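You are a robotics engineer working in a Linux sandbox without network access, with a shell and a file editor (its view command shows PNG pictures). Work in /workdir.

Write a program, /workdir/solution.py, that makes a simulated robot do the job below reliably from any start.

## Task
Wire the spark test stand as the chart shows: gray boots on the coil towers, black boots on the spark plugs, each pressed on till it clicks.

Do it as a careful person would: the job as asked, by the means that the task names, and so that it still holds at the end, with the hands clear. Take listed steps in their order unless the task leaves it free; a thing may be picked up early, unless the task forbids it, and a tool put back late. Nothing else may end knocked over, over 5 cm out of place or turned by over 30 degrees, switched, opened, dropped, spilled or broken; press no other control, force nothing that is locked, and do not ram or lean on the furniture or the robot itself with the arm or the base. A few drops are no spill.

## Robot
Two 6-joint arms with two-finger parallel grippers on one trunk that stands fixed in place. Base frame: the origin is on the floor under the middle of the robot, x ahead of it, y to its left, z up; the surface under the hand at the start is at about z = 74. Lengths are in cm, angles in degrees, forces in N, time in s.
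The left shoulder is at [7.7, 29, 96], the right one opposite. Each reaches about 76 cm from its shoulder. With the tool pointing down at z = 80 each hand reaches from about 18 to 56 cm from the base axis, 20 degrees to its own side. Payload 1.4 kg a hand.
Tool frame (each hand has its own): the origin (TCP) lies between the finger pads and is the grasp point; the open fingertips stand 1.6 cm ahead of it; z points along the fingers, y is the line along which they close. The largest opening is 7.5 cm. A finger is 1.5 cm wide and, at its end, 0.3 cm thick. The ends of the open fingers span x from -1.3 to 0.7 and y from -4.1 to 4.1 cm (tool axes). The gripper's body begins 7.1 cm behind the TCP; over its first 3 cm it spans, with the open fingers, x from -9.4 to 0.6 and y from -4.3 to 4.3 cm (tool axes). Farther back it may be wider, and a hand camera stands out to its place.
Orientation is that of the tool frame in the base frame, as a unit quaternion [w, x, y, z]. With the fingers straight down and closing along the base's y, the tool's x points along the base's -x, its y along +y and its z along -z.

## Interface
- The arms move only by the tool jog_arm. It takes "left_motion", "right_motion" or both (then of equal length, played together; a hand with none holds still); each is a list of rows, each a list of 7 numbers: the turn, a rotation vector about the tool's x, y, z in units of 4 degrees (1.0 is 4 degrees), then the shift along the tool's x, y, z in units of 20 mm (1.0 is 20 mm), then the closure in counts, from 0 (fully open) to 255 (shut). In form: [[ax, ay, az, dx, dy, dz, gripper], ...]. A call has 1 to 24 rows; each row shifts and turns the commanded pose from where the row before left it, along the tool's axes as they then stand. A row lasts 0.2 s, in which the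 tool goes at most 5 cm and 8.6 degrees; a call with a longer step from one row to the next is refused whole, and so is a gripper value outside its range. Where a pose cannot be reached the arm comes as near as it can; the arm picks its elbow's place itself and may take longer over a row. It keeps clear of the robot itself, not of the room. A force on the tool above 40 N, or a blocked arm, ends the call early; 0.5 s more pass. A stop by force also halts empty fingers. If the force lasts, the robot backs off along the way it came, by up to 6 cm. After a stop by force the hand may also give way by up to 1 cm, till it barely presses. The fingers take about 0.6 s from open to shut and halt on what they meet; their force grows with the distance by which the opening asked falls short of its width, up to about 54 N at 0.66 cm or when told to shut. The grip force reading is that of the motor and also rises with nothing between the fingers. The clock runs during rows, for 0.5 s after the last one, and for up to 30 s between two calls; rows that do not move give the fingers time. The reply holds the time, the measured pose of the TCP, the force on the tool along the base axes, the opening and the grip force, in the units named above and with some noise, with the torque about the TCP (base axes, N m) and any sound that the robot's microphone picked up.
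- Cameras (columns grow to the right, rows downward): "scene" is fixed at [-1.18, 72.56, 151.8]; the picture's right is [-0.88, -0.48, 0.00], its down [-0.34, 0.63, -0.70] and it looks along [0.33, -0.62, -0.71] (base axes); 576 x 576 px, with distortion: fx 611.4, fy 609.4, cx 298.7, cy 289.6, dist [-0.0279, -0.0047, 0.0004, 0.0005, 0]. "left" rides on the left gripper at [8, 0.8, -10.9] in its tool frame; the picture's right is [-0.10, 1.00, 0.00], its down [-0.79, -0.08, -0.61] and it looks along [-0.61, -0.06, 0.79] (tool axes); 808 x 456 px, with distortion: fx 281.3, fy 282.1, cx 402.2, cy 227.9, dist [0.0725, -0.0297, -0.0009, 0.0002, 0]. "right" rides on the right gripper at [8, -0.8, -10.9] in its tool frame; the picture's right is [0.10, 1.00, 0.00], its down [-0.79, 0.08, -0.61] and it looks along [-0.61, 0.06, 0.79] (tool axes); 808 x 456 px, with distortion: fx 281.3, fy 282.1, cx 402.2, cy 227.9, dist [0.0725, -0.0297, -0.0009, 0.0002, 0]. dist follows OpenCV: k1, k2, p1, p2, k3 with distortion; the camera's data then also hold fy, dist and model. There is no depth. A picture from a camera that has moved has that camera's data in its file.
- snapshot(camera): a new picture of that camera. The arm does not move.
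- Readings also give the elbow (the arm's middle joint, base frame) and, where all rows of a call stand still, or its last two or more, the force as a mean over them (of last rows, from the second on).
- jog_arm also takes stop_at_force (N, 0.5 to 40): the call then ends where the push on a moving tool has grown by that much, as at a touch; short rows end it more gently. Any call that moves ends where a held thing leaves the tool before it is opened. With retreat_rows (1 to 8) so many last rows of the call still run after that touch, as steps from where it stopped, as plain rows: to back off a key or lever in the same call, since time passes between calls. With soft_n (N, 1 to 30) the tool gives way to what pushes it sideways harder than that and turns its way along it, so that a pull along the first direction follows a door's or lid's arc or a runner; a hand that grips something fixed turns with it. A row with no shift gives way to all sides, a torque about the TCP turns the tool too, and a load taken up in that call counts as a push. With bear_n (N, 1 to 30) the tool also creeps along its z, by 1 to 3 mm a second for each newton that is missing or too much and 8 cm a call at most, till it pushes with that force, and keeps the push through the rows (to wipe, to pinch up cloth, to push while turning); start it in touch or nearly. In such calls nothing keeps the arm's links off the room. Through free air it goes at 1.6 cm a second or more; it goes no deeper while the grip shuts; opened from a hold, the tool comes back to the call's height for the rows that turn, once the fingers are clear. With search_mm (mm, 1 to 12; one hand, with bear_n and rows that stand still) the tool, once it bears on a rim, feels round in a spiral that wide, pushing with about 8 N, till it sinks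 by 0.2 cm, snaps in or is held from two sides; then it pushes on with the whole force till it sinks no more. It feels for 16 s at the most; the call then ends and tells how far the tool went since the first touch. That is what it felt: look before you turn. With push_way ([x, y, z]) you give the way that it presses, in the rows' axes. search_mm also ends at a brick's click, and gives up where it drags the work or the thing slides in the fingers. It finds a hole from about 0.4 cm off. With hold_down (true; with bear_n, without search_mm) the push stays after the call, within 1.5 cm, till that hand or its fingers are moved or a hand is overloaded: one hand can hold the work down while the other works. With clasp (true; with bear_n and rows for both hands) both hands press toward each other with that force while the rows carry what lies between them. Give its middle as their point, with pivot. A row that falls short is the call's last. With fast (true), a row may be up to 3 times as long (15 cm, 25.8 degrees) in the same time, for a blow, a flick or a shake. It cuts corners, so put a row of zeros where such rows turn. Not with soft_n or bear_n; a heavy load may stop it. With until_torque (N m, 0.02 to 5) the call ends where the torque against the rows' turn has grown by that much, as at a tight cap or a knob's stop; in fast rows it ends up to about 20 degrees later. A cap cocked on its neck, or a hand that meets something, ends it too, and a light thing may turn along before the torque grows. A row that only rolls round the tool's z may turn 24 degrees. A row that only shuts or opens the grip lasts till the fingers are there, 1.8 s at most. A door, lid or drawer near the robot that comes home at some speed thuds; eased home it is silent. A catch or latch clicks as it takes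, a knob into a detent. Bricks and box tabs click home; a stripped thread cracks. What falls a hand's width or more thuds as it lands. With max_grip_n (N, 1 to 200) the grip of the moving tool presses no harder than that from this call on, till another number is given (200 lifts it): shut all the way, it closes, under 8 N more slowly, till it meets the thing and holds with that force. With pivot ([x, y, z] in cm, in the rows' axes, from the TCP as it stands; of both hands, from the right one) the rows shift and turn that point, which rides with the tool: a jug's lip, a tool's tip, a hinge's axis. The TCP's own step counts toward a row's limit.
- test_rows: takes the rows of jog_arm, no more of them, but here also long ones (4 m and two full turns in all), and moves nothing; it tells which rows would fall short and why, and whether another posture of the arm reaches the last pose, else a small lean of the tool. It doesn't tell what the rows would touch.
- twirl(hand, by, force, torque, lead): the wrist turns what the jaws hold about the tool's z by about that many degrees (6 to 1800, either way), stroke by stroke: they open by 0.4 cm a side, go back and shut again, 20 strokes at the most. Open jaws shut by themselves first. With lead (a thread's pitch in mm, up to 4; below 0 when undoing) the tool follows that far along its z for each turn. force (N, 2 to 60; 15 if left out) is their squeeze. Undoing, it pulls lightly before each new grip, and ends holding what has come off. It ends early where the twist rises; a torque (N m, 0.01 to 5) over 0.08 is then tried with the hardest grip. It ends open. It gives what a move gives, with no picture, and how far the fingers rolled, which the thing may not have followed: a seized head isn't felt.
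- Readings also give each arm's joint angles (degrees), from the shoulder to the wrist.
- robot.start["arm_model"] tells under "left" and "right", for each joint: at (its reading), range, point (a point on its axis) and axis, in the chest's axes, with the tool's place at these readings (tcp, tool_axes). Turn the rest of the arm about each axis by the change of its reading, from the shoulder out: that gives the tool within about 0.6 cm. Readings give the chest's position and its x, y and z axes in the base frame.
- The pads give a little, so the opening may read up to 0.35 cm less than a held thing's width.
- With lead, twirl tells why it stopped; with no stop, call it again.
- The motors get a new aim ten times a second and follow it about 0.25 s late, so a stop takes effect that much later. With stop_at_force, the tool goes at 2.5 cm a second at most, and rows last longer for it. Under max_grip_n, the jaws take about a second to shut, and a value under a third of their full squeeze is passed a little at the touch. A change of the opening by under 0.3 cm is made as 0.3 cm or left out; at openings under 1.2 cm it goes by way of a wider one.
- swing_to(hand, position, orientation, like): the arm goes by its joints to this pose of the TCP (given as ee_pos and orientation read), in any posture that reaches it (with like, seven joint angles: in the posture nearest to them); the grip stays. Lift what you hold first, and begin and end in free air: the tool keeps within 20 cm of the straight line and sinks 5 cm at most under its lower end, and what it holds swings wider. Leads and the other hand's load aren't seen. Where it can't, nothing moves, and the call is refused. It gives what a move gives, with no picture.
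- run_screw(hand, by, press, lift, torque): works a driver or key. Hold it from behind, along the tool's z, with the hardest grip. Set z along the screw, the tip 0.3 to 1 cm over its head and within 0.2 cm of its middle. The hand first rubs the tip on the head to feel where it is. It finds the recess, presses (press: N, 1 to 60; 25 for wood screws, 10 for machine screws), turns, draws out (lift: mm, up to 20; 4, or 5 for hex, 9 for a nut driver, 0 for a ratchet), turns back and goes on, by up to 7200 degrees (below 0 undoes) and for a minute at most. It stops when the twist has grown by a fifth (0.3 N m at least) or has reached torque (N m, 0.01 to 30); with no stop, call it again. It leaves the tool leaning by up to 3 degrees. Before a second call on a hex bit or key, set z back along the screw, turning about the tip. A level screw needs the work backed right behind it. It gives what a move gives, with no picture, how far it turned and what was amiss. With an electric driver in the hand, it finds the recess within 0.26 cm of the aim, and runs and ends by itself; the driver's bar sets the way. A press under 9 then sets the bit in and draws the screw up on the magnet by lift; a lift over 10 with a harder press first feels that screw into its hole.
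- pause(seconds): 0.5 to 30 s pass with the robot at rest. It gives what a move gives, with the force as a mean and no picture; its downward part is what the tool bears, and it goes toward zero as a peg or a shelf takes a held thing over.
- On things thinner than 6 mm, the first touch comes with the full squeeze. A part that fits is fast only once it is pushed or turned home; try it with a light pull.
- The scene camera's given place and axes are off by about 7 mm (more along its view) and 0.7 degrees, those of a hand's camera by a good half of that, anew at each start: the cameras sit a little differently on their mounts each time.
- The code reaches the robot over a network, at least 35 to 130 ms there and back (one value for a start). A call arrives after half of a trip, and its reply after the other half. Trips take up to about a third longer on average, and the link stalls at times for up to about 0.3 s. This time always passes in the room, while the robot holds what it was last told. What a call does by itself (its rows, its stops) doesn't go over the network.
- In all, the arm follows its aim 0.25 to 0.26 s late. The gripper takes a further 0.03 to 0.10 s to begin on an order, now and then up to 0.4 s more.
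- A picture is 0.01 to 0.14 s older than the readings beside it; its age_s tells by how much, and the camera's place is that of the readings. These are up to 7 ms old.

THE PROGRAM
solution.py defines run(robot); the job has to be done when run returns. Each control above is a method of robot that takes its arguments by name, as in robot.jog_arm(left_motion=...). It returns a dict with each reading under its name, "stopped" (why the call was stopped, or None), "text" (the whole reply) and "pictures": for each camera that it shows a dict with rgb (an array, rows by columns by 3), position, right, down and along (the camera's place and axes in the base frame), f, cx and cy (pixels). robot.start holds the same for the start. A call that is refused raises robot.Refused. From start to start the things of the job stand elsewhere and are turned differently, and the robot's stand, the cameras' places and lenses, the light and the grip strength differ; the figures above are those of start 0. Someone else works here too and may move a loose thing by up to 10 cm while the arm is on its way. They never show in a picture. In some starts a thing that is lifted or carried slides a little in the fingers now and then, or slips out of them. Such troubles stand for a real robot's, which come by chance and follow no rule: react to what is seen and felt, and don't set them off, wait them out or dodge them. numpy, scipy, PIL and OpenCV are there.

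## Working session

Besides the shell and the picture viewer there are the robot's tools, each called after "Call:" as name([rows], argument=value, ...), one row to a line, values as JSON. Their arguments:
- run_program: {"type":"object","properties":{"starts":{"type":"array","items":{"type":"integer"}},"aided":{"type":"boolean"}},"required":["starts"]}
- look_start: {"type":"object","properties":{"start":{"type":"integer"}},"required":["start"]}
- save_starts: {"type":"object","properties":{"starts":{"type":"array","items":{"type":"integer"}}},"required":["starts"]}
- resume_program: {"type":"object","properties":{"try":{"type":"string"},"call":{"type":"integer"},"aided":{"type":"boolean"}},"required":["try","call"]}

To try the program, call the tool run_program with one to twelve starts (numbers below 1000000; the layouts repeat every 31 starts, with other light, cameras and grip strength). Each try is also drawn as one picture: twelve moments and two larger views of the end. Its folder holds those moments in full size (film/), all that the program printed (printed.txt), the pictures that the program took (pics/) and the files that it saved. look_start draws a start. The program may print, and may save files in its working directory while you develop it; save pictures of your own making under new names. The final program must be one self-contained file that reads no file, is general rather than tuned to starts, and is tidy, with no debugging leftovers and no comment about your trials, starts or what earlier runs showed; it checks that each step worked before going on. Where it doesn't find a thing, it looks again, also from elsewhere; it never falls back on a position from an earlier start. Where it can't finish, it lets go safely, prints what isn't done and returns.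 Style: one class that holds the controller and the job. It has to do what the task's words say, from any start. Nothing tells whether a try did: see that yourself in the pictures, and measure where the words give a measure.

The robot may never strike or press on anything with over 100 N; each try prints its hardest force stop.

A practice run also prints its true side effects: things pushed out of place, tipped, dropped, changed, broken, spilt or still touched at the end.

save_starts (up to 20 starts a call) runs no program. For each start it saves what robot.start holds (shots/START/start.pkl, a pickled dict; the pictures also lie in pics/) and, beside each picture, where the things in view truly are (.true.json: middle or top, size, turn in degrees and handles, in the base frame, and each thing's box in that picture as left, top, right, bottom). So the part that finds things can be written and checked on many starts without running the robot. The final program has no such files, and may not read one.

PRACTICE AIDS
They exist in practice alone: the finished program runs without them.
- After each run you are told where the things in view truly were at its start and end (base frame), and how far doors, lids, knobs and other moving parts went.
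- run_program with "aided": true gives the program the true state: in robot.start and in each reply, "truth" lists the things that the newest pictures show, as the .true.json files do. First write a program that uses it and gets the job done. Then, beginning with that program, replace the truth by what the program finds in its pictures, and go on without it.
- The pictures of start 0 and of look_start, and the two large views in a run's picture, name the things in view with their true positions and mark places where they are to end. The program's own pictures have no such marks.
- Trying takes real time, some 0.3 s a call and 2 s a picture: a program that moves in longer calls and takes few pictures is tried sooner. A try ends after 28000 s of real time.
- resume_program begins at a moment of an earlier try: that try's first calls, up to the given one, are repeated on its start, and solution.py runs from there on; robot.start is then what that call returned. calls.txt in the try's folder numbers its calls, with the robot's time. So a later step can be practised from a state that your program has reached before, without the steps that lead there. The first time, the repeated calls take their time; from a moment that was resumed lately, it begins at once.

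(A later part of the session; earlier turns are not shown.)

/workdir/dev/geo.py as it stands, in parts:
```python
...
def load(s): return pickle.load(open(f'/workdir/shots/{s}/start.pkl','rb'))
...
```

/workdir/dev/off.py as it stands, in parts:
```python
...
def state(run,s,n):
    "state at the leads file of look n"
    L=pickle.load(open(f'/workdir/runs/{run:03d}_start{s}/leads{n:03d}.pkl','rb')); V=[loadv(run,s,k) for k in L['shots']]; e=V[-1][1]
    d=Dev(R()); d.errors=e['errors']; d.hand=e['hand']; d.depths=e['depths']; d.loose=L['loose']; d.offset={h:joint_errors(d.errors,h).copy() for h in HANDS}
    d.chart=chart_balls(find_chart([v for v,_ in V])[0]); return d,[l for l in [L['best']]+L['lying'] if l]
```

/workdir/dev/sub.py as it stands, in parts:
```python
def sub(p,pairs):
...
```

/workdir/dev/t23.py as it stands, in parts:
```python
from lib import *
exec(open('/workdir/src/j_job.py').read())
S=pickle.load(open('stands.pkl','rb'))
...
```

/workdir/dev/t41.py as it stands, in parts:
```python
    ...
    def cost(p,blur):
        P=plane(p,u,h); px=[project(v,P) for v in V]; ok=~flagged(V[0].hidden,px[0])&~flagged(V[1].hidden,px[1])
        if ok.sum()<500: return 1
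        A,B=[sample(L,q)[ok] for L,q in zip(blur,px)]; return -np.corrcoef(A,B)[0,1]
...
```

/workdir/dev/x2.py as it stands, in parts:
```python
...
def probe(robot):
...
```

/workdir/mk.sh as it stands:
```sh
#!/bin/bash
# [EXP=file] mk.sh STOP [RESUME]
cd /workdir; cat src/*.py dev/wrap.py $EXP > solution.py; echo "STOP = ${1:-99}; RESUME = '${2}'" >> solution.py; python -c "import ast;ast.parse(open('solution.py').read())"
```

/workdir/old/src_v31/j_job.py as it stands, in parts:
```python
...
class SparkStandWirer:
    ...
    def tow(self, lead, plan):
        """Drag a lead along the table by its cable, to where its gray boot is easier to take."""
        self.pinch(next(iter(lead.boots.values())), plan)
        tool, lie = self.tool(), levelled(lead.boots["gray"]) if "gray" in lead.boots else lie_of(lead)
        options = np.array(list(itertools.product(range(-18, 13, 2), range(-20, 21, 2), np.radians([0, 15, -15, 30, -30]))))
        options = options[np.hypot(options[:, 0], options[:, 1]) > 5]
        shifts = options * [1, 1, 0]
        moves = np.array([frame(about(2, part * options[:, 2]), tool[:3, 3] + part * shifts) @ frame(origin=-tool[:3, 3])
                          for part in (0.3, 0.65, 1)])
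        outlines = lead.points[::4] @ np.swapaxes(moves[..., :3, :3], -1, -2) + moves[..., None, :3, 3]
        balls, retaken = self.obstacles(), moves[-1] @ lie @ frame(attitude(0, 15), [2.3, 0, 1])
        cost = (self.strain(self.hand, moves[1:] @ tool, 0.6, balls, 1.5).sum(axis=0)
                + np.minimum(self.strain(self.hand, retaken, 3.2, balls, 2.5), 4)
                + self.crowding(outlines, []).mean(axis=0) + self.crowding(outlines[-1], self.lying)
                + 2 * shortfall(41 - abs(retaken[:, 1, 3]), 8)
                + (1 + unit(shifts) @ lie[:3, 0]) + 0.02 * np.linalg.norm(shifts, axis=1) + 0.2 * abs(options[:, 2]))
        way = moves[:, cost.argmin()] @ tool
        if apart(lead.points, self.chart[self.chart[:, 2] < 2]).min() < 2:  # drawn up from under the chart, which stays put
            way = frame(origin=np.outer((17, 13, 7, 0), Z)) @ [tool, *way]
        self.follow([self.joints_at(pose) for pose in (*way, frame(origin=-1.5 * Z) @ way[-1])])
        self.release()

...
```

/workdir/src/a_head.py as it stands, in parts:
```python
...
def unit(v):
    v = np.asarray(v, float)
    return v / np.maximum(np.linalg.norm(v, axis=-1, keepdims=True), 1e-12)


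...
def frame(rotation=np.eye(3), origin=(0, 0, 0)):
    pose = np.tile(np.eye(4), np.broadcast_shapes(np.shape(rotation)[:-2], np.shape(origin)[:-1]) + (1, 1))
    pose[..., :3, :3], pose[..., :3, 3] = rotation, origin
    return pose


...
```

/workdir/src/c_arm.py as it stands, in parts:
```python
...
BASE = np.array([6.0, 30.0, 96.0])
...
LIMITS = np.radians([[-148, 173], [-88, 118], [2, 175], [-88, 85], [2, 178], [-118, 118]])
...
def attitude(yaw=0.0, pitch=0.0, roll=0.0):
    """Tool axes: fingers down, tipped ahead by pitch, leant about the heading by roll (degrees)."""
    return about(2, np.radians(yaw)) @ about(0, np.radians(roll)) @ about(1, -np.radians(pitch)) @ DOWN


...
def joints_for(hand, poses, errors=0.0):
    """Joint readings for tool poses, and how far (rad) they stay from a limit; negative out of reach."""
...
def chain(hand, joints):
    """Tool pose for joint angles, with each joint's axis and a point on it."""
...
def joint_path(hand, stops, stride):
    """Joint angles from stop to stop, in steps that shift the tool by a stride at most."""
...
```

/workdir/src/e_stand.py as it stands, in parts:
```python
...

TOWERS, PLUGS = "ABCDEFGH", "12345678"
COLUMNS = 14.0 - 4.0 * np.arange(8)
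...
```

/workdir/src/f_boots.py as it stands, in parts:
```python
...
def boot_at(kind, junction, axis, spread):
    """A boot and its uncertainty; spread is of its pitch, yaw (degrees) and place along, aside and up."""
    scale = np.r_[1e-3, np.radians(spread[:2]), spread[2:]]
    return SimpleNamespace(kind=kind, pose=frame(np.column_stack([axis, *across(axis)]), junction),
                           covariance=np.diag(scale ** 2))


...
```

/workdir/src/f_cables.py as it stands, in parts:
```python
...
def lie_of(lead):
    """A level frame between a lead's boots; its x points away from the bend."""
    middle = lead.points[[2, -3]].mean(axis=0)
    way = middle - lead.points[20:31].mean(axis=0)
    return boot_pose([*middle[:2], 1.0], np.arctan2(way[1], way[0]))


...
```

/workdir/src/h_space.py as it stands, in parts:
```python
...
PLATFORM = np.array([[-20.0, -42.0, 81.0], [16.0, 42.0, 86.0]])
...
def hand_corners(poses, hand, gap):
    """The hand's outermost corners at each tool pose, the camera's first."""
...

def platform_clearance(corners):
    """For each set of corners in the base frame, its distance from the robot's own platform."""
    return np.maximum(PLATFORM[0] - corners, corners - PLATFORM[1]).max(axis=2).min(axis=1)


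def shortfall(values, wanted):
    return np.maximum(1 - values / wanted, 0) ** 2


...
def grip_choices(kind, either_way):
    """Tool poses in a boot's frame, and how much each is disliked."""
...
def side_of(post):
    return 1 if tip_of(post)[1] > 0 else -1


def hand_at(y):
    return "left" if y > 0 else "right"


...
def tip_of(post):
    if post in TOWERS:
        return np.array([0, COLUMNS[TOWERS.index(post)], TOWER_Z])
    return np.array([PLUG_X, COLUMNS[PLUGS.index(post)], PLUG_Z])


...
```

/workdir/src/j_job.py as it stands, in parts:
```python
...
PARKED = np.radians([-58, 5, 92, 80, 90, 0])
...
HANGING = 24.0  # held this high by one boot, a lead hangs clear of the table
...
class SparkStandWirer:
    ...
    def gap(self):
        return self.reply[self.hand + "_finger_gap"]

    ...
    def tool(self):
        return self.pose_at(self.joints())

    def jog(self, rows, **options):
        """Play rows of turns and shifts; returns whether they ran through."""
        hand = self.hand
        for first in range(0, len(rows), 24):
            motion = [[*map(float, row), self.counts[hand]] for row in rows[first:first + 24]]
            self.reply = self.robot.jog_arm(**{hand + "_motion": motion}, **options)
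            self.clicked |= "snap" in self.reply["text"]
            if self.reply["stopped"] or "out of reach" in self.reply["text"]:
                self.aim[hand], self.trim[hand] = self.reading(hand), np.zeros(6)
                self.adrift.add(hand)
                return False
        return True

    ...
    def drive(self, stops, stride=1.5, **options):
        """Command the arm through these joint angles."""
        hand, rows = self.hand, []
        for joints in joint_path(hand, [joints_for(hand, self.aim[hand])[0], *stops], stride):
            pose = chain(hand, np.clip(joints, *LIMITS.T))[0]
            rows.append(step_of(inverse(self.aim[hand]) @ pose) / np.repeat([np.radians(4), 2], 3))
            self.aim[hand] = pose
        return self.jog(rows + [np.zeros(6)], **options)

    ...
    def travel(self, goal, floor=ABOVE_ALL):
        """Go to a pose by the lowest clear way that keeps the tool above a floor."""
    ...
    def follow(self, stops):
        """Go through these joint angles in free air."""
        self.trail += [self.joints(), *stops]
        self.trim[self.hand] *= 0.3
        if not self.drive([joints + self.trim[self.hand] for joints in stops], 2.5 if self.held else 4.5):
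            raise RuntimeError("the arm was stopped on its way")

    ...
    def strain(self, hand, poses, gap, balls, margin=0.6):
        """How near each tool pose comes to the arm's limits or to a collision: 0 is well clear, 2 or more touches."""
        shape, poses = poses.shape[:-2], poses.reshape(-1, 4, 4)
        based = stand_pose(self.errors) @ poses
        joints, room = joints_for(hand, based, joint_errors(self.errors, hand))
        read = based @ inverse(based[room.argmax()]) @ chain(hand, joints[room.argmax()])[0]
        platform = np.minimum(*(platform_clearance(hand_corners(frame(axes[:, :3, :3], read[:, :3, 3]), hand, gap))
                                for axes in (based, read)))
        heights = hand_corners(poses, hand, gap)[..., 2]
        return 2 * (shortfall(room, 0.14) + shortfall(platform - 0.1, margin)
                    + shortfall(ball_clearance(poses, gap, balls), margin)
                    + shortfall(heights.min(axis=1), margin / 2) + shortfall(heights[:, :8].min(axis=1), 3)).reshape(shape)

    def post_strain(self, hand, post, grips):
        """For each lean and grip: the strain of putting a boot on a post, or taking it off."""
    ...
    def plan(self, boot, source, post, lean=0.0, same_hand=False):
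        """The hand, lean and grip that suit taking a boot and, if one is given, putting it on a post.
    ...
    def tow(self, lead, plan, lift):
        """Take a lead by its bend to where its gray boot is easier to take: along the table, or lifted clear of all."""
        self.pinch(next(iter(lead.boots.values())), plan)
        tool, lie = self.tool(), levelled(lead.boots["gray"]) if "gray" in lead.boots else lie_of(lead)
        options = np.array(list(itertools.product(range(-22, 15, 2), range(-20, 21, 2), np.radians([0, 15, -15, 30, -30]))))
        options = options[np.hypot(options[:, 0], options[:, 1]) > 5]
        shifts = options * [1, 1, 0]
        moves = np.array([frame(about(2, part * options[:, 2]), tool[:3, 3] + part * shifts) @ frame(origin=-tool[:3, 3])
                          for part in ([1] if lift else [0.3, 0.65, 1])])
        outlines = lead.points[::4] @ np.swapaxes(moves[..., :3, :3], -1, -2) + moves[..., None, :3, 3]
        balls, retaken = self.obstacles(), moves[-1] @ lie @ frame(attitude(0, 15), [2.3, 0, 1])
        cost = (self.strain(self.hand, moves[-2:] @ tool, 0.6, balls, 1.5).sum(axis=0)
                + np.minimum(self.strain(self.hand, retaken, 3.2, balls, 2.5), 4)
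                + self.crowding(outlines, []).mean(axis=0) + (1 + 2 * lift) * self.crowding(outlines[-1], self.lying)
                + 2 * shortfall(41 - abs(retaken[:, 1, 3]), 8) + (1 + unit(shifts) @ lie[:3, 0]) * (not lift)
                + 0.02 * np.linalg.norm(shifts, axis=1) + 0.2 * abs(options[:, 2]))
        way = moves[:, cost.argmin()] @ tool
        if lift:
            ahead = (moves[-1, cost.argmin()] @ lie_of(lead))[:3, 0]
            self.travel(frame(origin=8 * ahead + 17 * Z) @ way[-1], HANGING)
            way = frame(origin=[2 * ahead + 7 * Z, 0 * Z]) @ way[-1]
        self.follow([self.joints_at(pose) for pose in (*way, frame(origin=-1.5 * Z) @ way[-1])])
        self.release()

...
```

```bash
cd /workdir && for n in $(grep -n "body" runs/031_start310/log.txt | cut -d: -f1); do sed -n "$((n-8)),$((n+8))p" runs/031_start310/log.txt | cut -c1-330; echo ------; done; grep -l "meet the robot" runs/0{2,3}*/log.txt
```

```text
    look 42 c170 r share 0.85 at [-2.85 -8.75  6.94] y-9 l-0 p22 corr [ 0.11 -0.03 -0.06] [-0.06  0.1  -0.07] gap 2.92 cpu 2.5
    plan b[-3.01 -8.58  0.98] yaw-9 up2 m1.02 -> right cost 0.22 grip [2.37 0.   0.8 ] y-0 l0 p27 cpu 0.2
    reach c172 [-3.34 -8.53  3.97] y-9 l0 p29 [-0.11  0.07  0.1 ] [ 0.04  0.04 -0.1 ] F [-1.7, -1.3, 0.4]
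    look 43 c173 r share 0.88 at [-3.24 -8.48  3.75] y-9 l0 p29 corr [ 0.06  0.01 -0.11] [0.05 0.01 0.15] gap 2.92 cpu 1.7
    reach c174 [-3.18 -8.47  1.75] y-6 l0 p30 [-0.02 -0.01 -0.01] F [-0.9, -2.5, 0.9]
    look 44 c175 r share 0.75 at [-3.1  -8.48  1.73] y-7 l0 p30 corr [ 0.1   0.01 -0.  ] [0.08 0.03 0.01] gap 2.92 cpu 2.2
    boot b[-2.79 -8.63  0.75] yaw-9 up0 m1.04 
    squeeze gap 1.66 53.6
      !! call 177 None ["right hand out of reach, approached as far as the arm can: row 2 (row 2: the arm would meet the robot's body; short by 1.6 cm and 0.0 degrees)"]
    follow c177 [-3.13 -8.55  3.89] y-6 l0 p30 F [1.3, 0.2, -2.0] gap 1.66
    # NOTE c177 look 44 the arm was stopped on its way
      !! call 178 None ["right hand out of reach, approached as far as the arm can: row 1 (row 1: the arm would meet the robot's body; short by 1.9 cm and 0.0 degrees)"]
      !! call 180 None ["right hand out of reach, approached as far as the arm can: row 1 (row 1: the arm would meet the robot's body; short by 1.2 cm and 0.0 degrees)"]
    reach c180 [-4.37 -8.42  6.06] y-6 l0 p30 [ 1.26 -0.14 -2.15] F [0.2, 1.1, -1.7]
    reach c181 [-3.11 -8.56  6.92] y-6 l0 p30 [-0.12  0.    0.02] F [0.7, 1.0, -1.6]
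== op 4 E->4 c181 t300 real 598
      !! swing 183
------
    look 43 c173 r share 0.88 at [-3.24 -8.48  3.75] y-9 l0 p29 corr [ 0.06  0.01 -0.11] [0.05 0.01 0.15] gap 2.92 cpu 1.7
    reach c174 [-3.18 -8.47  1.75] y-6 l0 p30 [-0.02 -0.01 -0.01] F [-0.9, -2.5, 0.9]
    look 44 c175 r share 0.75 at [-3.1  -8.48  1.73] y-7 l0 p30 corr [ 0.1   0.01 -0.  ] [0.08 0.03 0.01] gap 2.92 cpu 2.2
    boot b[-2.79 -8.63  0.75] yaw-9 up0 m1.04 
    squeeze gap 1.66 53.6
      !! call 177 None ["right hand out of reach, approached as far as the arm can: row 2 (row 2: the arm would meet the robot's body; short by 1.6 cm and 0.0 degrees)"]
    follow c177 [-3.13 -8.55  3.89] y-6 l0 p30 F [1.3, 0.2, -2.0] gap 1.66
    # NOTE c177 look 44 the arm was stopped on its way
      !! call 178 None ["right hand out of reach, approached as far as the arm can: row 1 (row 1: the arm would meet the robot's body; short by 1.9 cm and 0.0 degrees)"]
      !! call 180 None ["right hand out of reach, approached as far as the arm can: row 1 (row 1: the arm would meet the robot's body; short by 1.2 cm and 0.0 degrees)"]
    reach c180 [-4.37 -8.42  6.06] y-6 l0 p30 [ 1.26 -0.14 -2.15] F [0.2, 1.1, -1.7]
    reach c181 [-3.11 -8.56  6.92] y-6 l0 p30 [-0.12  0.    0.02] F [0.7, 1.0, -1.6]
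== op 4 E->4 c181 t300 real 598
      !! swing 183
    travel c183 t303 r [-3.61 -8.4  12.54] y-0 l0 p-0 err [0.   0.05 0.14] q [46. 34. 84. 56. 89. 49.]
    look 45 c184 r share 0.80 at [-3.78 -8.35 12.72] y-0 l-0 p0 corr [-0.16  0.01  0.03] [-0.27 -0.05  0.02] gap 3.15 cpu 2.3
    travel c185 t309 r [ -4.32 -11.37  12.54] y60 l0 p-0 err [-0.14 -0.05  0.01] q [50. 31. 89. 54. 89. -7.]
------
    reach c174 [-3.18 -8.47  1.75] y-6 l0 p30 [-0.02 -0.01 -0.01] F [-0.9, -2.5, 0.9]
    look 44 c175 r share 0.75 at [-3.1  -8.48  1.73] y-7 l0 p30 corr [ 0.1   0.01 -0.  ] [0.08 0.03 0.01] gap 2.92 cpu 2.2
    boot b[-2.79 -8.63  0.75] yaw-9 up0 m1.04 
    squeeze gap 1.66 53.6
      !! call 177 None ["right hand out of reach, approached as far as the arm can: row 2 (row 2: the arm would meet the robot's body; short by 1.6 cm and 0.0 degrees)"]
    follow c177 [-3.13 -8.55  3.89] y-6 l0 p30 F [1.3, 0.2, -2.0] gap 1.66
    # NOTE c177 look 44 the arm was stopped on its way
      !! call 178 None ["right hand out of reach, approached as far as the arm can: row 1 (row 1: the arm would meet the robot's body; short by 1.9 cm and 0.0 degrees)"]
      !! call 180 None ["right hand out of reach, approached as far as the arm can: row 1 (row 1: the arm would meet the robot's body; short by 1.2 cm and 0.0 degrees)"]
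    reach c180 [-4.37 -8.42  6.06] y-6 l0 p30 [ 1.26 -0.14 -2.15] F [0.2, 1.1, -1.7]
    reach c181 [-3.11 -8.56  6.92] y-6 l0 p30 [-0.12  0.    0.02] F [0.7, 1.0, -1.6]
== op 4 E->4 c181 t300 real 598
      !! swing 183
    travel c183 t303 r [-3.61 -8.4  12.54] y-0 l0 p-0 err [0.   0.05 0.14] q [46. 34. 84. 56. 89. 49.]
    look 45 c184 r share 0.80 at [-3.78 -8.35 12.72] y-0 l-0 p0 corr [-0.16  0.01  0.03] [-0.27 -0.05  0.02] gap 3.15 cpu 2.3
    travel c185 t309 r [ -4.32 -11.37  12.54] y60 l0 p-0 err [-0.14 -0.05  0.01] q [50. 31. 89. 54. 89. -7.]
    look 46 c186 r share 0.80 at [ -4.6  -11.55  12.58] y60 l0 p0 corr [-0.14 -0.14  0.03] [ 0.19  0.13 -0.07] gap 3.15 cpu 1.4
------
    reach c257 [  9.84 -21.83   1.71] y68 l0 p37 [-0.14  0.02  0.04] F [-5.4, -0.6, 1.6]
    look 62 c258 r share 0.76 at [  9.81 -21.79   1.77] y68 l0 p37 corr [0.1  0.02 0.02] [ 0.17 -0.03  0.07] gap 3.26 cpu 1.7
    boot g[  9.76 -22.04   1.06] yaw68 up-1 m1.01 
    squeeze gap 1.22 54.2
    follow c260 [  9.77 -21.62   5.65] y68 l0 p37 F [-3.2, -0.1, -1.3] gap 1.22
    follow c261 [ -5.97 -25.69  24.72] y57 l0 p38 F [2.3, 0.5, 0.5] gap 1.26
    travel c261 t422 r [ -5.87 -25.8   24.72] y57 l0 p38 err [-0.1   0.11  0.01] q [ 21. -27. 127.  42.  67. -27.]
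    follow c262 [-5.57 -9.57 10.05] y36 l0 p39 F [0.1, 0.7, 1.5] gap 1.22
      !! call 263 None ["right hand out of reach, approached as far as the arm can: row 16 (row 16: the arm would meet the robot's body; short by 0.4 cm and 0.0 degrees)"]
    follow c263 [-3.02 -5.47  8.86] y-0 l-22 p38 F [-2.5, -7.6, 1.7] gap 1.22
    # NOTE c263 look 62 the arm was stopped on its way
      !! call 264 None ["right hand out of reach, approached as far as the arm can: row 1 (row 1: the arm would meet the robot's body; short by 2.3 cm and 0.0 degrees)"]
    reach c266 [-4.59 -4.76 10.71] y-0 l-22 p38 [ 0.03  0.03 -0.1 ] F [1.0, 2.8, -1.2]
    reach c267 [-4.56 -4.72 13.61] y0 l-22 p38 [-0.    0.08 -0.07] F [0.9, -1.5, -0.9]
== op 6 F->F c267 t434 real 801
      !! swing 269
    travel c269 t440 r [ -4.6  -26.18  16.29] y90 l0 p-0 err [ 0.03 -0.02  0.01] q [ 36.   5. 116.  53.  89. -52.]
------
    squeeze gap 1.22 54.2
    follow c260 [  9.77 -21.62   5.65] y68 l0 p37 F [-3.2, -0.1, -1.3] gap 1.22
    follow c261 [ -5.97 -25.69  24.72] y57 l0 p38 F [2.3, 0.5, 0.5] gap 1.26
    travel c261 t422 r [ -5.87 -25.8   24.72] y57 l0 p38 err [-0.1   0.11  0.01] q [ 21. -27. 127.  42.  67. -27.]
    follow c262 [-5.57 -9.57 10.05] y36 l0 p39 F [0.1, 0.7, 1.5] gap 1.22
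      !! call 263 None ["right hand out of reach, approached as far as the arm can: row 16 (row 16: the arm would meet the robot's body; short by 0.4 cm and 0.0 degrees)"]
    follow c263 [-3.02 -5.47  8.86] y-0 l-22 p38 F [-2.5, -7.6, 1.7] gap 1.22
    # NOTE c263 look 62 the arm was stopped on its way
      !! call 264 None ["right hand out of reach, approached as far as the arm can: row 1 (row 1: the arm would meet the robot's body; short by 2.3 cm and 0.0 degrees)"]
    reach c266 [-4.59 -4.76 10.71] y-0 l-22 p38 [ 0.03  0.03 -0.1 ] F [1.0, 2.8, -1.2]
    reach c267 [-4.56 -4.72 13.61] y0 l-22 p38 [-0.    0.08 -0.07] F [0.9, -1.5, -0.9]
== op 6 F->F c267 t434 real 801
      !! swing 269
    travel c269 t440 r [ -4.6  -26.18  16.29] y90 l0 p-0 err [ 0.03 -0.02  0.01] q [ 36.   5. 116.  53.  89. -52.]
    look 63 c270 r share 0.71 at [ -4.69 -26.02  16.15] y90 l-0 p-0 corr [-0.12  0.17 -0.14] [0.08 0.05 0.2 ] gap 3.22 cpu 2.5
    travel c271 t444 r [ 15.4  -26.18  16.29] y90 l0 p-0 err [ 0.18 -0.01  0.05] q [ 21.  46.  56.  72.  88. -66.]
    look 64 c272 r share 0.90 at [ 15.12 -26.03  16.34] y90 l-1 p1 corr [-0.47  0.16  0.  ] [ 0.22 -0.19  0.35] gap 3.22 cpu 1.7
------
runs/020_start24/log.txt
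runs/020_start5/log.txt
runs/023_start0/log.txt
runs/026_start73/log.txt
runs/029_start44/log.txt
runs/029_start90/log.txt
runs/031_start310/log.txt
runs/031_start313/log.txt
runs/031_start337/log.txt
```

```bash
cd /workdir && cat dev/sub.py && grep -n "platform_clearance\|PLATFORM" src/*.py && python - <<'E'
exec(open('dev/sub.py').read())
sub('src/h_space.py', [
(('def platform_clearance(corners):', 'def shortfall('), '''def body_clearance(corners):
    """For each set of the hand's corners in the base frame, its distance from the robot's platform and shoulders."""
    camera = corners[:, :8].mean(axis=1)
    shoulder = np.linalg.norm(np.c_[camera[:, 0], abs(camera[:, 1]), camera[:, 2]] - BASE, axis=1) - 7.9
    return np.minimum(np.maximum(PLATFORM[0] - corners, corners - PLATFORM[1]).max(axis=2).min(axis=1), shoulder)


def off_body(hand, joints, gap):
    """Joint angles within the limits, with the tool moved ahead as far as it takes to stay off the robot's body."""
    joints = np.clip(joints, *LIMITS.T)
    poses = frame(origin=np.outer(np.arange(0, 7, 0.2), X)) @ chain(hand, joints)[0]
    first = (body_clearance(hand_corners(poses, hand, gap)) > 1).argmax()
    return joints_for(hand, poses[first])[0] if first else joints


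'''),
])
sub('src/j_job.py', [
('''        hand, rows = self.hand, []
        for joints in joint_path(hand, [joints_for(hand, self.aim[hand])[0], *stops], stride):
            pose = chain(hand, np.clip(joints, *LIMITS.T))[0]
''', '''        hand, start, rows = self.hand, joints_for(self.hand, self.aim[self.hand])[0], []
        path = [off_body(hand, joints, self.gap()) for joints in joint_path(hand, [start, *stops], stride)]
        for joints in joint_path(hand, [start, *path], 4.8):
            pose = chain(hand, joints)[0]
'''),
('''        platform = np.minimum(*(platform_clearance(hand_corners(frame(axes[:, :3, :3], read[:, :3, 3]), hand, gap))
                                for axes in (based, read)))
''', '''        body = np.minimum(*(body_clearance(hand_corners(frame(axes[:, :3, :3], read[:, :3, 3]), hand, gap))
                            for axes in (based, read)))
'''),
('shortfall(platform - 0.1, margin)', 'shortfall(body - 0.6, margin)'),
('''                          for part in ([1] if lift else [0.3, 0.65, 1])])
''', '''                          for part in (0.3, 0.65, 1)])
        if lift:  # the lead hangs on edge, and is let down sideways so that it lies flat again
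            aside = tool[:3, 1] * np.sign((lead.points.mean(axis=0) - tool[:3, 3]) @ tool[:3, 1])
            moves = np.array([moves[-1] @ frame(origin=4 * aside + 6 * Z), moves[-1]])
'''),
('''            ahead = (moves[-1, cost.argmin()] @ lie_of(lead))[:3, 0]
            self.travel(frame(origin=8 * ahead + 17 * Z) @ way[-1], HANGING)
            way = frame(origin=[2 * ahead + 7 * Z, 0 * Z]) @ way[-1]
''', '''            self.travel(way[0], HANGING)
'''),
])
E
grep -n "def shortfall" -A3 src/h_space.py; cat dev/smoke.py
```

```text
def sub(p,pairs):
    s=open(p).read()
    for a,b in pairs:
        if isinstance(a,tuple):
            i=s.index(a[0]); j=s.index(a[1],i); s=s[:i]+b+s[j:]
        else:
            assert s.count(a)==1,(a,s.count(a)); s=s.replace(a,b)
    open(p,'w').write(s)
src/h_space.py:11:PLATFORM = np.array([[-20.0, -42.0, 81.0], [16.0, 42.0, 86.0]])
src/h_space.py:79:def platform_clearance(corners):
src/h_space.py:81:    return np.maximum(PLATFORM[0] - corners, corners - PLATFORM[1]).max(axis=2).min(axis=1)
src/j_job.py:258:        platform = np.minimum(*(platform_clearance(hand_corners(frame(axes[:, :3, :3], read[:, :3, 3]), hand, gap))
src/j_job.py:577:        side, room, y = side_of(post), self.errors[12] - PLATFORM[1, 0], tip_of(post)[1]
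94:def shortfall(values, wanted):
95-    return np.maximum(1 - values / wanted, 0) ** 2
96-
97-
exec(open('/workdir/dev/off.py').read())
import builtins
run_,s_,n_=map(int,sys.argv[1:4])
d,L=state(run_,s_,n_); S=pickle.load(open(f'/workdir/runs/{run_:03d}_start{s_}/leads{n_:03d}.pkl','rb')); V=[loadv(run_,s_,k)[0] for k in S['shots']]
LOG=[]
def W(*a):
    t=' '.join(map(str,a))
    if '#' in t or '==' in t: print(t[:170])
d.t0=0; d.reply['t']=0; loose=list(d.loose)
def survey(spots):
    for p,h,k in spots: d.travel(d.viewpoint(p,h,k))
    d.loose=list(loose); d.views=V; return V
d.survey=survey; d.look=lambda *a,**k: V[0]; d.flush=lambda:None; d.pending={}
def fit_boot(v,b):
    if v is V[0] and FAKE: b=copy(b); b.merit=1; FITS.append((0,b,b)); return b
    return _fit(v,b)
FAKE=True; shade_fits=lambda *a:True; fit_held=lambda v,b,g:b
_j=R.jog_arm
def jog(s,**k):
    r=_j(s,**k); r['left_gripper_force']=r['right_gripper_force']=50
    if getattr(d,'thin',0): r[d.hand+'_finger_gap']=min(r[d.hand+'_finger_gap'],.6) if d.counts[d.hand]==255 else r[d.hand+'_finger_gap']
    if d.quiet: r['text']='t: snap' if d.mouth(d.quiet)[0]>1.7 else 't:'
    return r
R.jog_arm=jog; R.swing_to=lambda s,**k:s.r
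_p=Dev.pinch
def pinch(s,l,p):
    global off_cable
    o=off_cable; off_cable=lambda v,p:np.zeros(p.shape[:-1]); s.thin=1
    try: _p(s,l,p)
    finally: off_cable=o; s.thin=0
Dev.pinch=pinch
d.errors[12]=float(sys.argv[4])
post='D' if d.hand=='left' else 'E'
t=time.time(); d.move(post,post); print(time.time()-t)
d.loose=[]; 
def fb(lead): return boot_at('black',np.array([-5.0,8.6*side_of(post),.86]),X,np.ones(5))
d.find_black=fb; d.move(post,'3' if post=='D' else '4'); d.move(post,'6' if post=='D' else '5'); print(d.places,d.depths)
d.forget('6' if post=='D' else '5'); d.take_off(post)
d.tow(L[-1],d.plan_pinch(L[-1])); d.pick_up(L[0].boots['gray'],None,-.35); d.lay_down(1,1.3); d.let_go(); d.inspect(); d.park(); print(d.undone())
```

```bash
cd /workdir && sed -i 's/shortfall(body - 0.6, margin)/shortfall(body - 0.9, margin)/' src/j_job.py && sed -i 's/d.tow(L\[-1\],d.plan_pinch(L\[-1\]));/d.tow(L[-1],d.plan_pinch(L[-1]),0); d.tow(L[-1],d.plan_pinch(L[-1]),1);/' dev/smoke.py && ./mk.sh 99 && python dev/smoke.py 23 12 8 31 2>&1 | tail -20; cat > dev/t54.py <<'E'
exec(open('/workdir/dev/off.py').read())
import glob
def W(*a): pass
_bc=body_clearance
for s in (313,326,310):
    n=int(sorted(glob.glob(f'/workdir/runs/031_start{s}/leads*.pkl'))[-1][-7:-4])
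    d,L=state(31,s,n); d.depths={}
    print(s,d.errors[12:])
    for extra in (0.8,0):
        body_clearance=lambda c:_bc(c)+extra
        out=[]
        for post in 'ABCDEFGH':
            g,dis=grip_choices('gray',False); h=hand_at(side_of(post)); c=d.post_strain(h,post,g).min(0)
            pitch=np.repeat((-10, -4, 1, 5, 9, 13, 17, 22, 27, 32, 38, 45),8)
            ok=pitch[c<c.min()+0.5]; out.append(f'{post}{c.min():.1f}[{ok.min()},{ok.max()}]')
        print(extra,' '.join(out))
        out=[]
        for post,pl in zip('ABCDEFGH','32134565'):
            sd=side_of(post); d.hand=hand_at(sd)
            b=boot_at('black',np.array([-5.0,tip_of(post)[1]+8*sd,.86]),unit([1,0.2*sd,0]),np.ones(5)); d.loose=[]
            p=d.plan(b,None,pl); out.append(f'{post}{p.cost:.2f}{p.hand[0]}')
        print('   black',' '.join(out))
t=time.time(); d.drive([PARKED],4.5); print(time.time()-t)
E
python dev/t54.py
```

```text
== op 0 D->D c0 t0 real 1798230573
    # LEAD look 0 g[-5.36 13.91  1.07] yaw-113 up2 m1.04 wing 1 ends 2 others 3
3.2711215019226074
== op 1 D->3 c0 t0 real 1798230576
    # DRAW b[-2.42  8.6   0.86] yaw0 up0 m0.00 (-4, 0, 0) left 0.03 [-7.2   8.6   1.79] y-0 l0 p-10
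    # PINCH look 1
    # DRAW b[-2.42  8.6   0.86] yaw0 up0 m0.00 (-4, 0, 0) left 0.03 [-7.2   8.6   1.79] y-0 l0 p-10
    # PINCH look 1
Traceback (most recent call last):
  File "/workdir/dev/smoke.py", line 37, in <module>
    d.find_black=fb; d.move(post,'3' if post=='D' else '4'); d.move(post,'6' if post=='D' else '5'); print(d.places,d.depths)
                     ~~~~~~^^^^^^^^^^^^^^^^^^^^^^^^^^^^^^^^
  File "<string>", line 2094, in move
  File "<string>", line 1884, in move
  File "<string>", line 1874, in take_black
  File "<string>", line 1624, in pick_up
  File "<string>", line 1601, in approach
RuntimeError: the hand can't get at the boot
313 [ 30.38 -10.64  74.06   0.01]
0.8 A0.0[9,9] B0.0[9,9] C0.0[9,9] D0.0[9,9] E0.0[9,9] F0.0[9,9] G0.0[9,13] H0.0[9,13]
   black A0.14l B0.27l C6.66r D6.44r E6.23r F5.93r G0.27r H0.14r
0 A1.4[5,5] B1.4[9,9] C0.7[9,9] D1.8[9,9] E1.2[9,9] F0.8[9,9] G0.4[9,9] H0.1[9,9]
   black A0.18l B0.29l C12.23r D10.93r E10.07r F9.20r G0.27r H0.17r
326 [31.47  8.22 73.93 -0.04]
0.8 A0.0[9,13] B0.0[9,13] C0.0[9,13] D0.0[9,13] E0.0[9,9] F0.0[9,9] G0.0[9,9] H0.0[9,9]
   black A0.14l B0.27l C2.95l D2.83l E3.47l F3.35l G0.27r H0.16r
0 A0.0[9,9] B0.0[9,9] C0.0[9,9] D0.0[9,9] E1.9[9,9] F3.0[9,9] G2.5[9,9] H1.4[9,9]
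   black A0.17l B0.27l C6.25l D6.23l E6.68l F6.44l G0.29r H0.18r
310 [36.03  7.14 74.09 -0.05]
0.8 A0.0[9,45] B0.0[9,45] C0.0[9,45] D0.0[9,45] E0.0[9,45] F0.0[9,45] G0.0[9,45] H0.0[9,32]
   black A0.11l B0.26l C0.68l D0.68l E0.69r F0.68r G0.26r H0.12r
0 A0.0[9,27] B0.0[9,32] C0.0[9,45] D0.0[9,27] E0.0[9,22] F0.0[9,22] G0.0[9,27] H0.0[9,22]
   black A0.11l B0.26l C0.68l D0.68l E0.69r F0.71r G0.26r H0.12r
0.014903783798217773
```

```bash
cd /workdir && cat src/d_hand.py | head -40; cat > dev/t55.py <<'E'
exec(open('/workdir/dev/off.py').read())
from scipy.optimize import least_squares
D=[r for r in pickle.load(open('/workdir/runs/032_start0/probe.pkl','rb')) if r[4]>1 and r[3]<28 and r[1] in (-18,-15) and r[2]<=86]
P=np.array([frame(attitude(*a),[x,y,z]) for a,y,z,x,*_ in D])
def box(c): return np.maximum(PLATFORM[0]-c,c-PLATFORM[1]).max(axis=2)
C=hand_corners(P,'right',3.2); b=box(C); loc=hand_corners(np.eye(4)[None],'right',3.2)[0]
for r,bb,c in zip(D,b,C):
    if r[1]==-18: print(r[0],r[2],round(r[3],2),round(bb.min(),2),loc[bb.argmin()],c[bb.argmin()])
E
python dev/t55.py
```

```text
# -------------------------------------------------------------------- hand

FINGER_BACK = 0.68
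FINGER = np.array([[1.36, -0.87, 0.25], [-1.38, -3.0, 0.75], [-5.3, -7.1, 2.45], [-7.1, -9.4, 2.45]])  # z, x, thickness


def finger_corners(gap, side):
    """Corners of a finger's cross-sections, from the tip to the root."""
    return np.array([[(x, side * (gap / 2 + y), z) for x in (FINGER_BACK, front) for y in (0, thickness)]
                     for z, front, thickness in FINGER])


def hand_mask(view, gap):
    """Where the hand shows in its own camera; the view's pose is in the tool frame."""
    solids = [np.array(list(itertools.product((-9.4, 0.8), (-4.5, 4.5), (-10.0, -6.2))))]
    for side in (1, -1):
        corners = finger_corners(gap, side)
        solids += [corners[:2], corners[1:]]
    return covered(view, solids)


def finger_edges(view, gap):
    """Points on the fingers' outlines, their pixels, normals and the signs of their contrast."""
    outer = [(FINGER_BACK, 0.25, 1.36), (FINGER_BACK, 0.754, -1.38), (FINGER_BACK, 1.72, -3.67)]
    tip = [(FINGER_BACK, 0, 1.36), (FINGER_BACK, 0.25, 1.36)]
    inner = [(-0.87, 0.01, 1.31), (-2.59, 0.07, -0.7), (-4.17, 0.14, -3.3)]
    lines = [(outer, (14, 22), -Y), (tip, (3,), -Z), (inner, (8, 10), Y)]
    points, tangents, inward = [], [], []
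    for side, (line, counts, way) in itertools.product((1, -1), lines):
        line = (np.array(line) + [0, gap / 2, 0]) * [1, side, 1]
        for start, end, count in zip(line, line[1:], counts):
            points.append(start + np.linspace(0.15, 0.85, count)[:, None] * (end - start))
            tangents.append(np.tile(unit(end - start), (count, 1)))
            inward.append(np.tile(way * [1, side, 1], (count, 1)))
    points = np.vstack(points)
    pixels, normals = normals_in(view, points, np.vstack(tangents))
    return points, pixels, normals, -np.sign(((project(view, points + 0.05 * np.vstack(inward)) - pixels) * normals).sum(1))

(0, -4, 0) 77 16.9 0.59 [ 0.68  1.6  -5.3 ] [ 16.59 -16.4   82.33]
(0, -4, 0) 79 17.1 0.58 [ 0.68  1.6  -1.38] [ 16.52 -16.4   80.42]
(0, -4, 0) 81 17.3 0.72 [ 0.68  1.6  -1.38] [ 16.72 -16.4   82.42]
(0, -4, 0) 83 17.3 0.53 [0.68 1.6  1.36] [ 16.53 -16.4   81.69]
(0, -4, 0) 86 17.3 0.53 [0.68 1.6  1.36] [ 16.53 -16.4   84.69]
(0, 15, 0) 79 20.3 0.52 [  9.2    0.42 -10.25] [  8.76 -17.57  86.52]
(0, 15, 0) 81 18.3 0.27 [ 0.68  1.6  -5.3 ] [ 16.27 -16.4   85.94]
(0, 15, 0) 83 17.8 0.79 [ 0.68  1.6  -1.38] [ 16.79 -16.4   84.16]
(0, 15, 0) 86 16.9 0.6 [0.68 1.6  1.36] [ 16.6  -16.4   84.51]
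(-35, 5, 0) 77 19.7 0.16 [ 0.7 -4.3 -7.1] [ 16.16 -20.77  84.01]
(-35, 5, 0) 79 19.6 0.06 [ 0.7 -4.3 -7.1] [ 16.06 -20.77  86.01]
(-35, 5, 0) 81 19.4 0.22 [ 0.68 -4.05 -5.3 ] [ 16.14 -20.66  86.22]
(-35, 5, 0) 83 18.8 0.8 [ 0.68 -2.35 -1.38] [ 16.8  -19.47  84.32]
(-35, 5, 0) 86 18.1 0.58 [ 0.68 -1.85  1.36] [ 16.58 -19.19  84.59]
(60, 10, 0) 77 21.6 -0.19 [  9.2    0.42 -10.25] [ 15.81 -27.18  85.5 ]
(60, 10, 0) 79 20.8 0.11 [ 0.7  4.3 -7.1] [ 16.11 -17.51  85.87]
(60, 10, 0) 81 20.4 0.1 [ 0.68  4.05 -5.3 ] [ 16.1  -17.35  86.1 ]
(60, 10, 0) 83 19.5 1.01 [ 0.68  2.35 -1.38] [ 17.01 -17.61  84.24]
(60, 10, 0) 86 18.4 0.58 [0.68 1.85 1.36] [ 16.58 -17.45  84.54]
```

```bash
cd /workdir && python - <<'E'
exec(open('dev/sub.py').read())
sub('src/h_space.py', [
(('def body_clearance(corners):', 'def shortfall('), '''def body_clearance(corners):
    """For each set of the hand's corners in the base frame, its distance from the robot's platform and shoulders."""
    platform = np.maximum(PLATFORM[0] - corners, corners - PLATFORM[1]).max(axis=2)
    camera = corners[:, :8].mean(axis=1)
    shoulder = np.linalg.norm(np.c_[camera[:, 0], abs(camera[:, 1]), camera[:, 2]] - BASE, axis=1)
    return np.minimum.reduce([platform[:, :8].min(axis=1), platform[:, 8:].min(axis=1) - 0.6, shoulder - 8.5])


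def off_body(hand, joints, gap):
    """Joint angles for the tool moved ahead or up as little as it takes to stay off the robot's body."""
    shifts = np.multiply.outer(np.arange(0, 7, 0.25), [X, Z, unit(X + Z)]).reshape(-1, 3)
    poses = frame(origin=shifts) @ chain(hand, joints)[0]
    first = (body_clearance(hand_corners(poses, hand, gap)) > 0.7).argmax()
    return joints_for(hand, poses[first])[0] if first else joints


'''),
])
sub('src/j_job.py', [
('''        hand, start, rows = self.hand, joints_for(self.hand, self.aim[self.hand])[0], []
        path = [off_body(hand, joints, self.gap()) for joints in joint_path(hand, [start, *stops], stride)]
        for joints in joint_path(hand, [start, *path], 4.8):
            pose = chain(hand, joints)[0]
''','''        hand, rows = self.hand, []
        for joints in joint_path(hand, [joints_for(hand, self.aim[hand])[0], *stops], stride):
            pose = chain(hand, np.clip(joints, *LIMITS.T))[0]
'''),
('shortfall(body - 0.9, margin)', 'shortfall(body - 0.1, margin)'),
('''        self.trail += [self.joints(), *stops]
        self.trim[self.hand] *= 0.3
        if not self.drive([joints + self.trim[self.hand] for joints in stops], 2.5 if self.held else 4.5):
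''', '''        hand = self.hand
        self.trail += [self.joints(), *stops]
        self.trim[hand] *= 0.3
        path = joint_path(hand, [joints_for(hand, self.aim[hand])[0], *(stops + self.trim[hand])], 2.5 if self.held else 4.5)
        if not self.drive([off_body(hand, joints, self.gap()) for joints in path], 4.8):
'''),
])
E
./mk.sh 99; python dev/smoke.py 23 12 8 31 2>&1 | tail -20; n=$(grep -n "call 366" runs/031_start313/log.txt | cut -d: -f1); sed -n "$((n-14)),$((n+2))p" runs/031_start313/log.txt | cut -c1-250
```

```text
== op 0 D->D c0 t0 real 1798230679
    # LEAD look 0 g[-5.36 13.91  1.07] yaw-113 up2 m1.04 wing 1 ends 2 others 3
4.005838632583618
== op 1 D->3 c0 t0 real 1798230683
    # DRAW b[-2.42  8.6   0.86] yaw0 up0 m0.00 (-4, 0, 0) left 0.0 [-7.2   8.6   1.72] y-0 l0 p-4
    # PINCH look 1
    # DRAW b[-2.42  8.6   0.86] yaw0 up0 m0.00 (-4, 0, 0) left 0.0 [-7.2   8.6   1.72] y-0 l0 p-4
    # PINCH look 1
== op 2 D->6 c0 t0 real 1798230689
{('D', 'gray'): 'D', ('D', 'black'): '6'} {'D': 1.75, '6': 2.200000000000001}
    # LAY (1,)
    # PINCHPLAN cost 0.77 [27.58 24.21  1.77] y44 l0 p12
    # PINCH look 1
    # PINCHPLAN cost 0.77 [27.58 24.21  1.77] y44 l0 p12
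    # PINCH look 1
    # LAY (1, 1.3)
    # NOTE c0 look 0 None
== op 3 inspect look 1
    # INSPECT 
[('A', 'A'), ('A', '3'), ('B', 'B'), ('B', '2'), ('C', 'C'), ('C', '1'), ('D', 'D'), ('D', '6'), ('E', 'E'), ('E', '4'), ('F', 'F'), ('F', '7'), ('G', 'G'), ('G', '8'), ('H', 'H'), ('H', '5')]
    plan b[ -4.82 -16.17   0.88] yaw-10 up0 m0.00 -> right cost 0.19 grip [ 3.08 -0.12  0.99] y-0 l7 p1 cpu 0.3
    plan b[-1.82 -9.17  0.88] yaw-10 up0 m0.00 -> right cost 5.38 grip [2.88 0.   0.93] y-0 l0 p13 cpu 0.3
    plan b[ -1.82 -17.17   0.88] yaw-10 up0 m0.00 -> right cost 1.55 grip [ 2.18 -0.24  0.97] y-0 l14 p1 cpu 0.3
    plan b[ -6.82 -13.17   0.88] yaw-10 up0 m0.00 -> right cost 0.50 grip [3.17 0.12 1.  ] y-0 l-7 p-4 cpu 0.3
    plan b[ -4.82 -16.17   0.88] yaw-10 up0 m0.00 -> right cost 0.19 grip [ 3.08 -0.12  0.99] y-0 l7 p1 cpu 0.3
    # DRAW b[ -0.82 -13.17   1.29] yaw-10 up-2 m0.95 (-4, -3, 0) right 0.13 [ -5.53 -12.31   1.88] y-10 l8 p-4
    # PINCH look 82
    travel c355 t583 r [ -5.53 -12.31   5.88] y-10 l8 p-4 err [ 0.06 -0.19  0.24] q [ 10.  11. 139.  30.  84.  18.]
    look 82 c356 r share 0.85 at [ -5.43 -12.46   6.17] y-10 l8 p-4 corr [0.03 0.04 0.05] [-0.13  0.1   0.03] gap 2.09 cpu 2.8
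    reach c358 [ -5.51 -12.22   2.68] y-10 l8 p-4 [-0.13 -0.2   0.04] [ 0.01  0.07 -0.04] F [0.7, -0.7, 0.6]
      !! call 359 stopped in row 2 (right hand): the force on the tool changed by as much as was asked; the commanded pose now lies on the row's line, as far along as the tool got ["stopped in row 2 (right hand): the force on the tool changed by as m
    squeeze gap 0.53 56.6
    follow c362 [ -5.56 -12.12   4.18] y-11 l8 p-4 F [1.0, -0.2, -3.0] gap 0.53
    reach c365 [ -9.39 -15.44   5.52] y-11 l8 p-4 [ 0.03 -0.   -0.05] F [1.6, 0.1, -3.5]
      !! call 366 None ["right hand out of reach, approached as far as the arm can: row 2 (row 2: the arm would meet the robot's body; short by 0.7 cm and 0.0 degrees)"]
    reach c366 [ -9.36 -15.44   8.47] y-11 l8 p-4 [ 0.02 -0.07 -1.84] F [0.5, 0.3, -1.9]
      !! call 367 None ["right hand out of reach, approached as far as the arm can: row 1 (row 1: the arm would meet the robot's body; short by 1.8 cm and 0.0 degrees)"]
```

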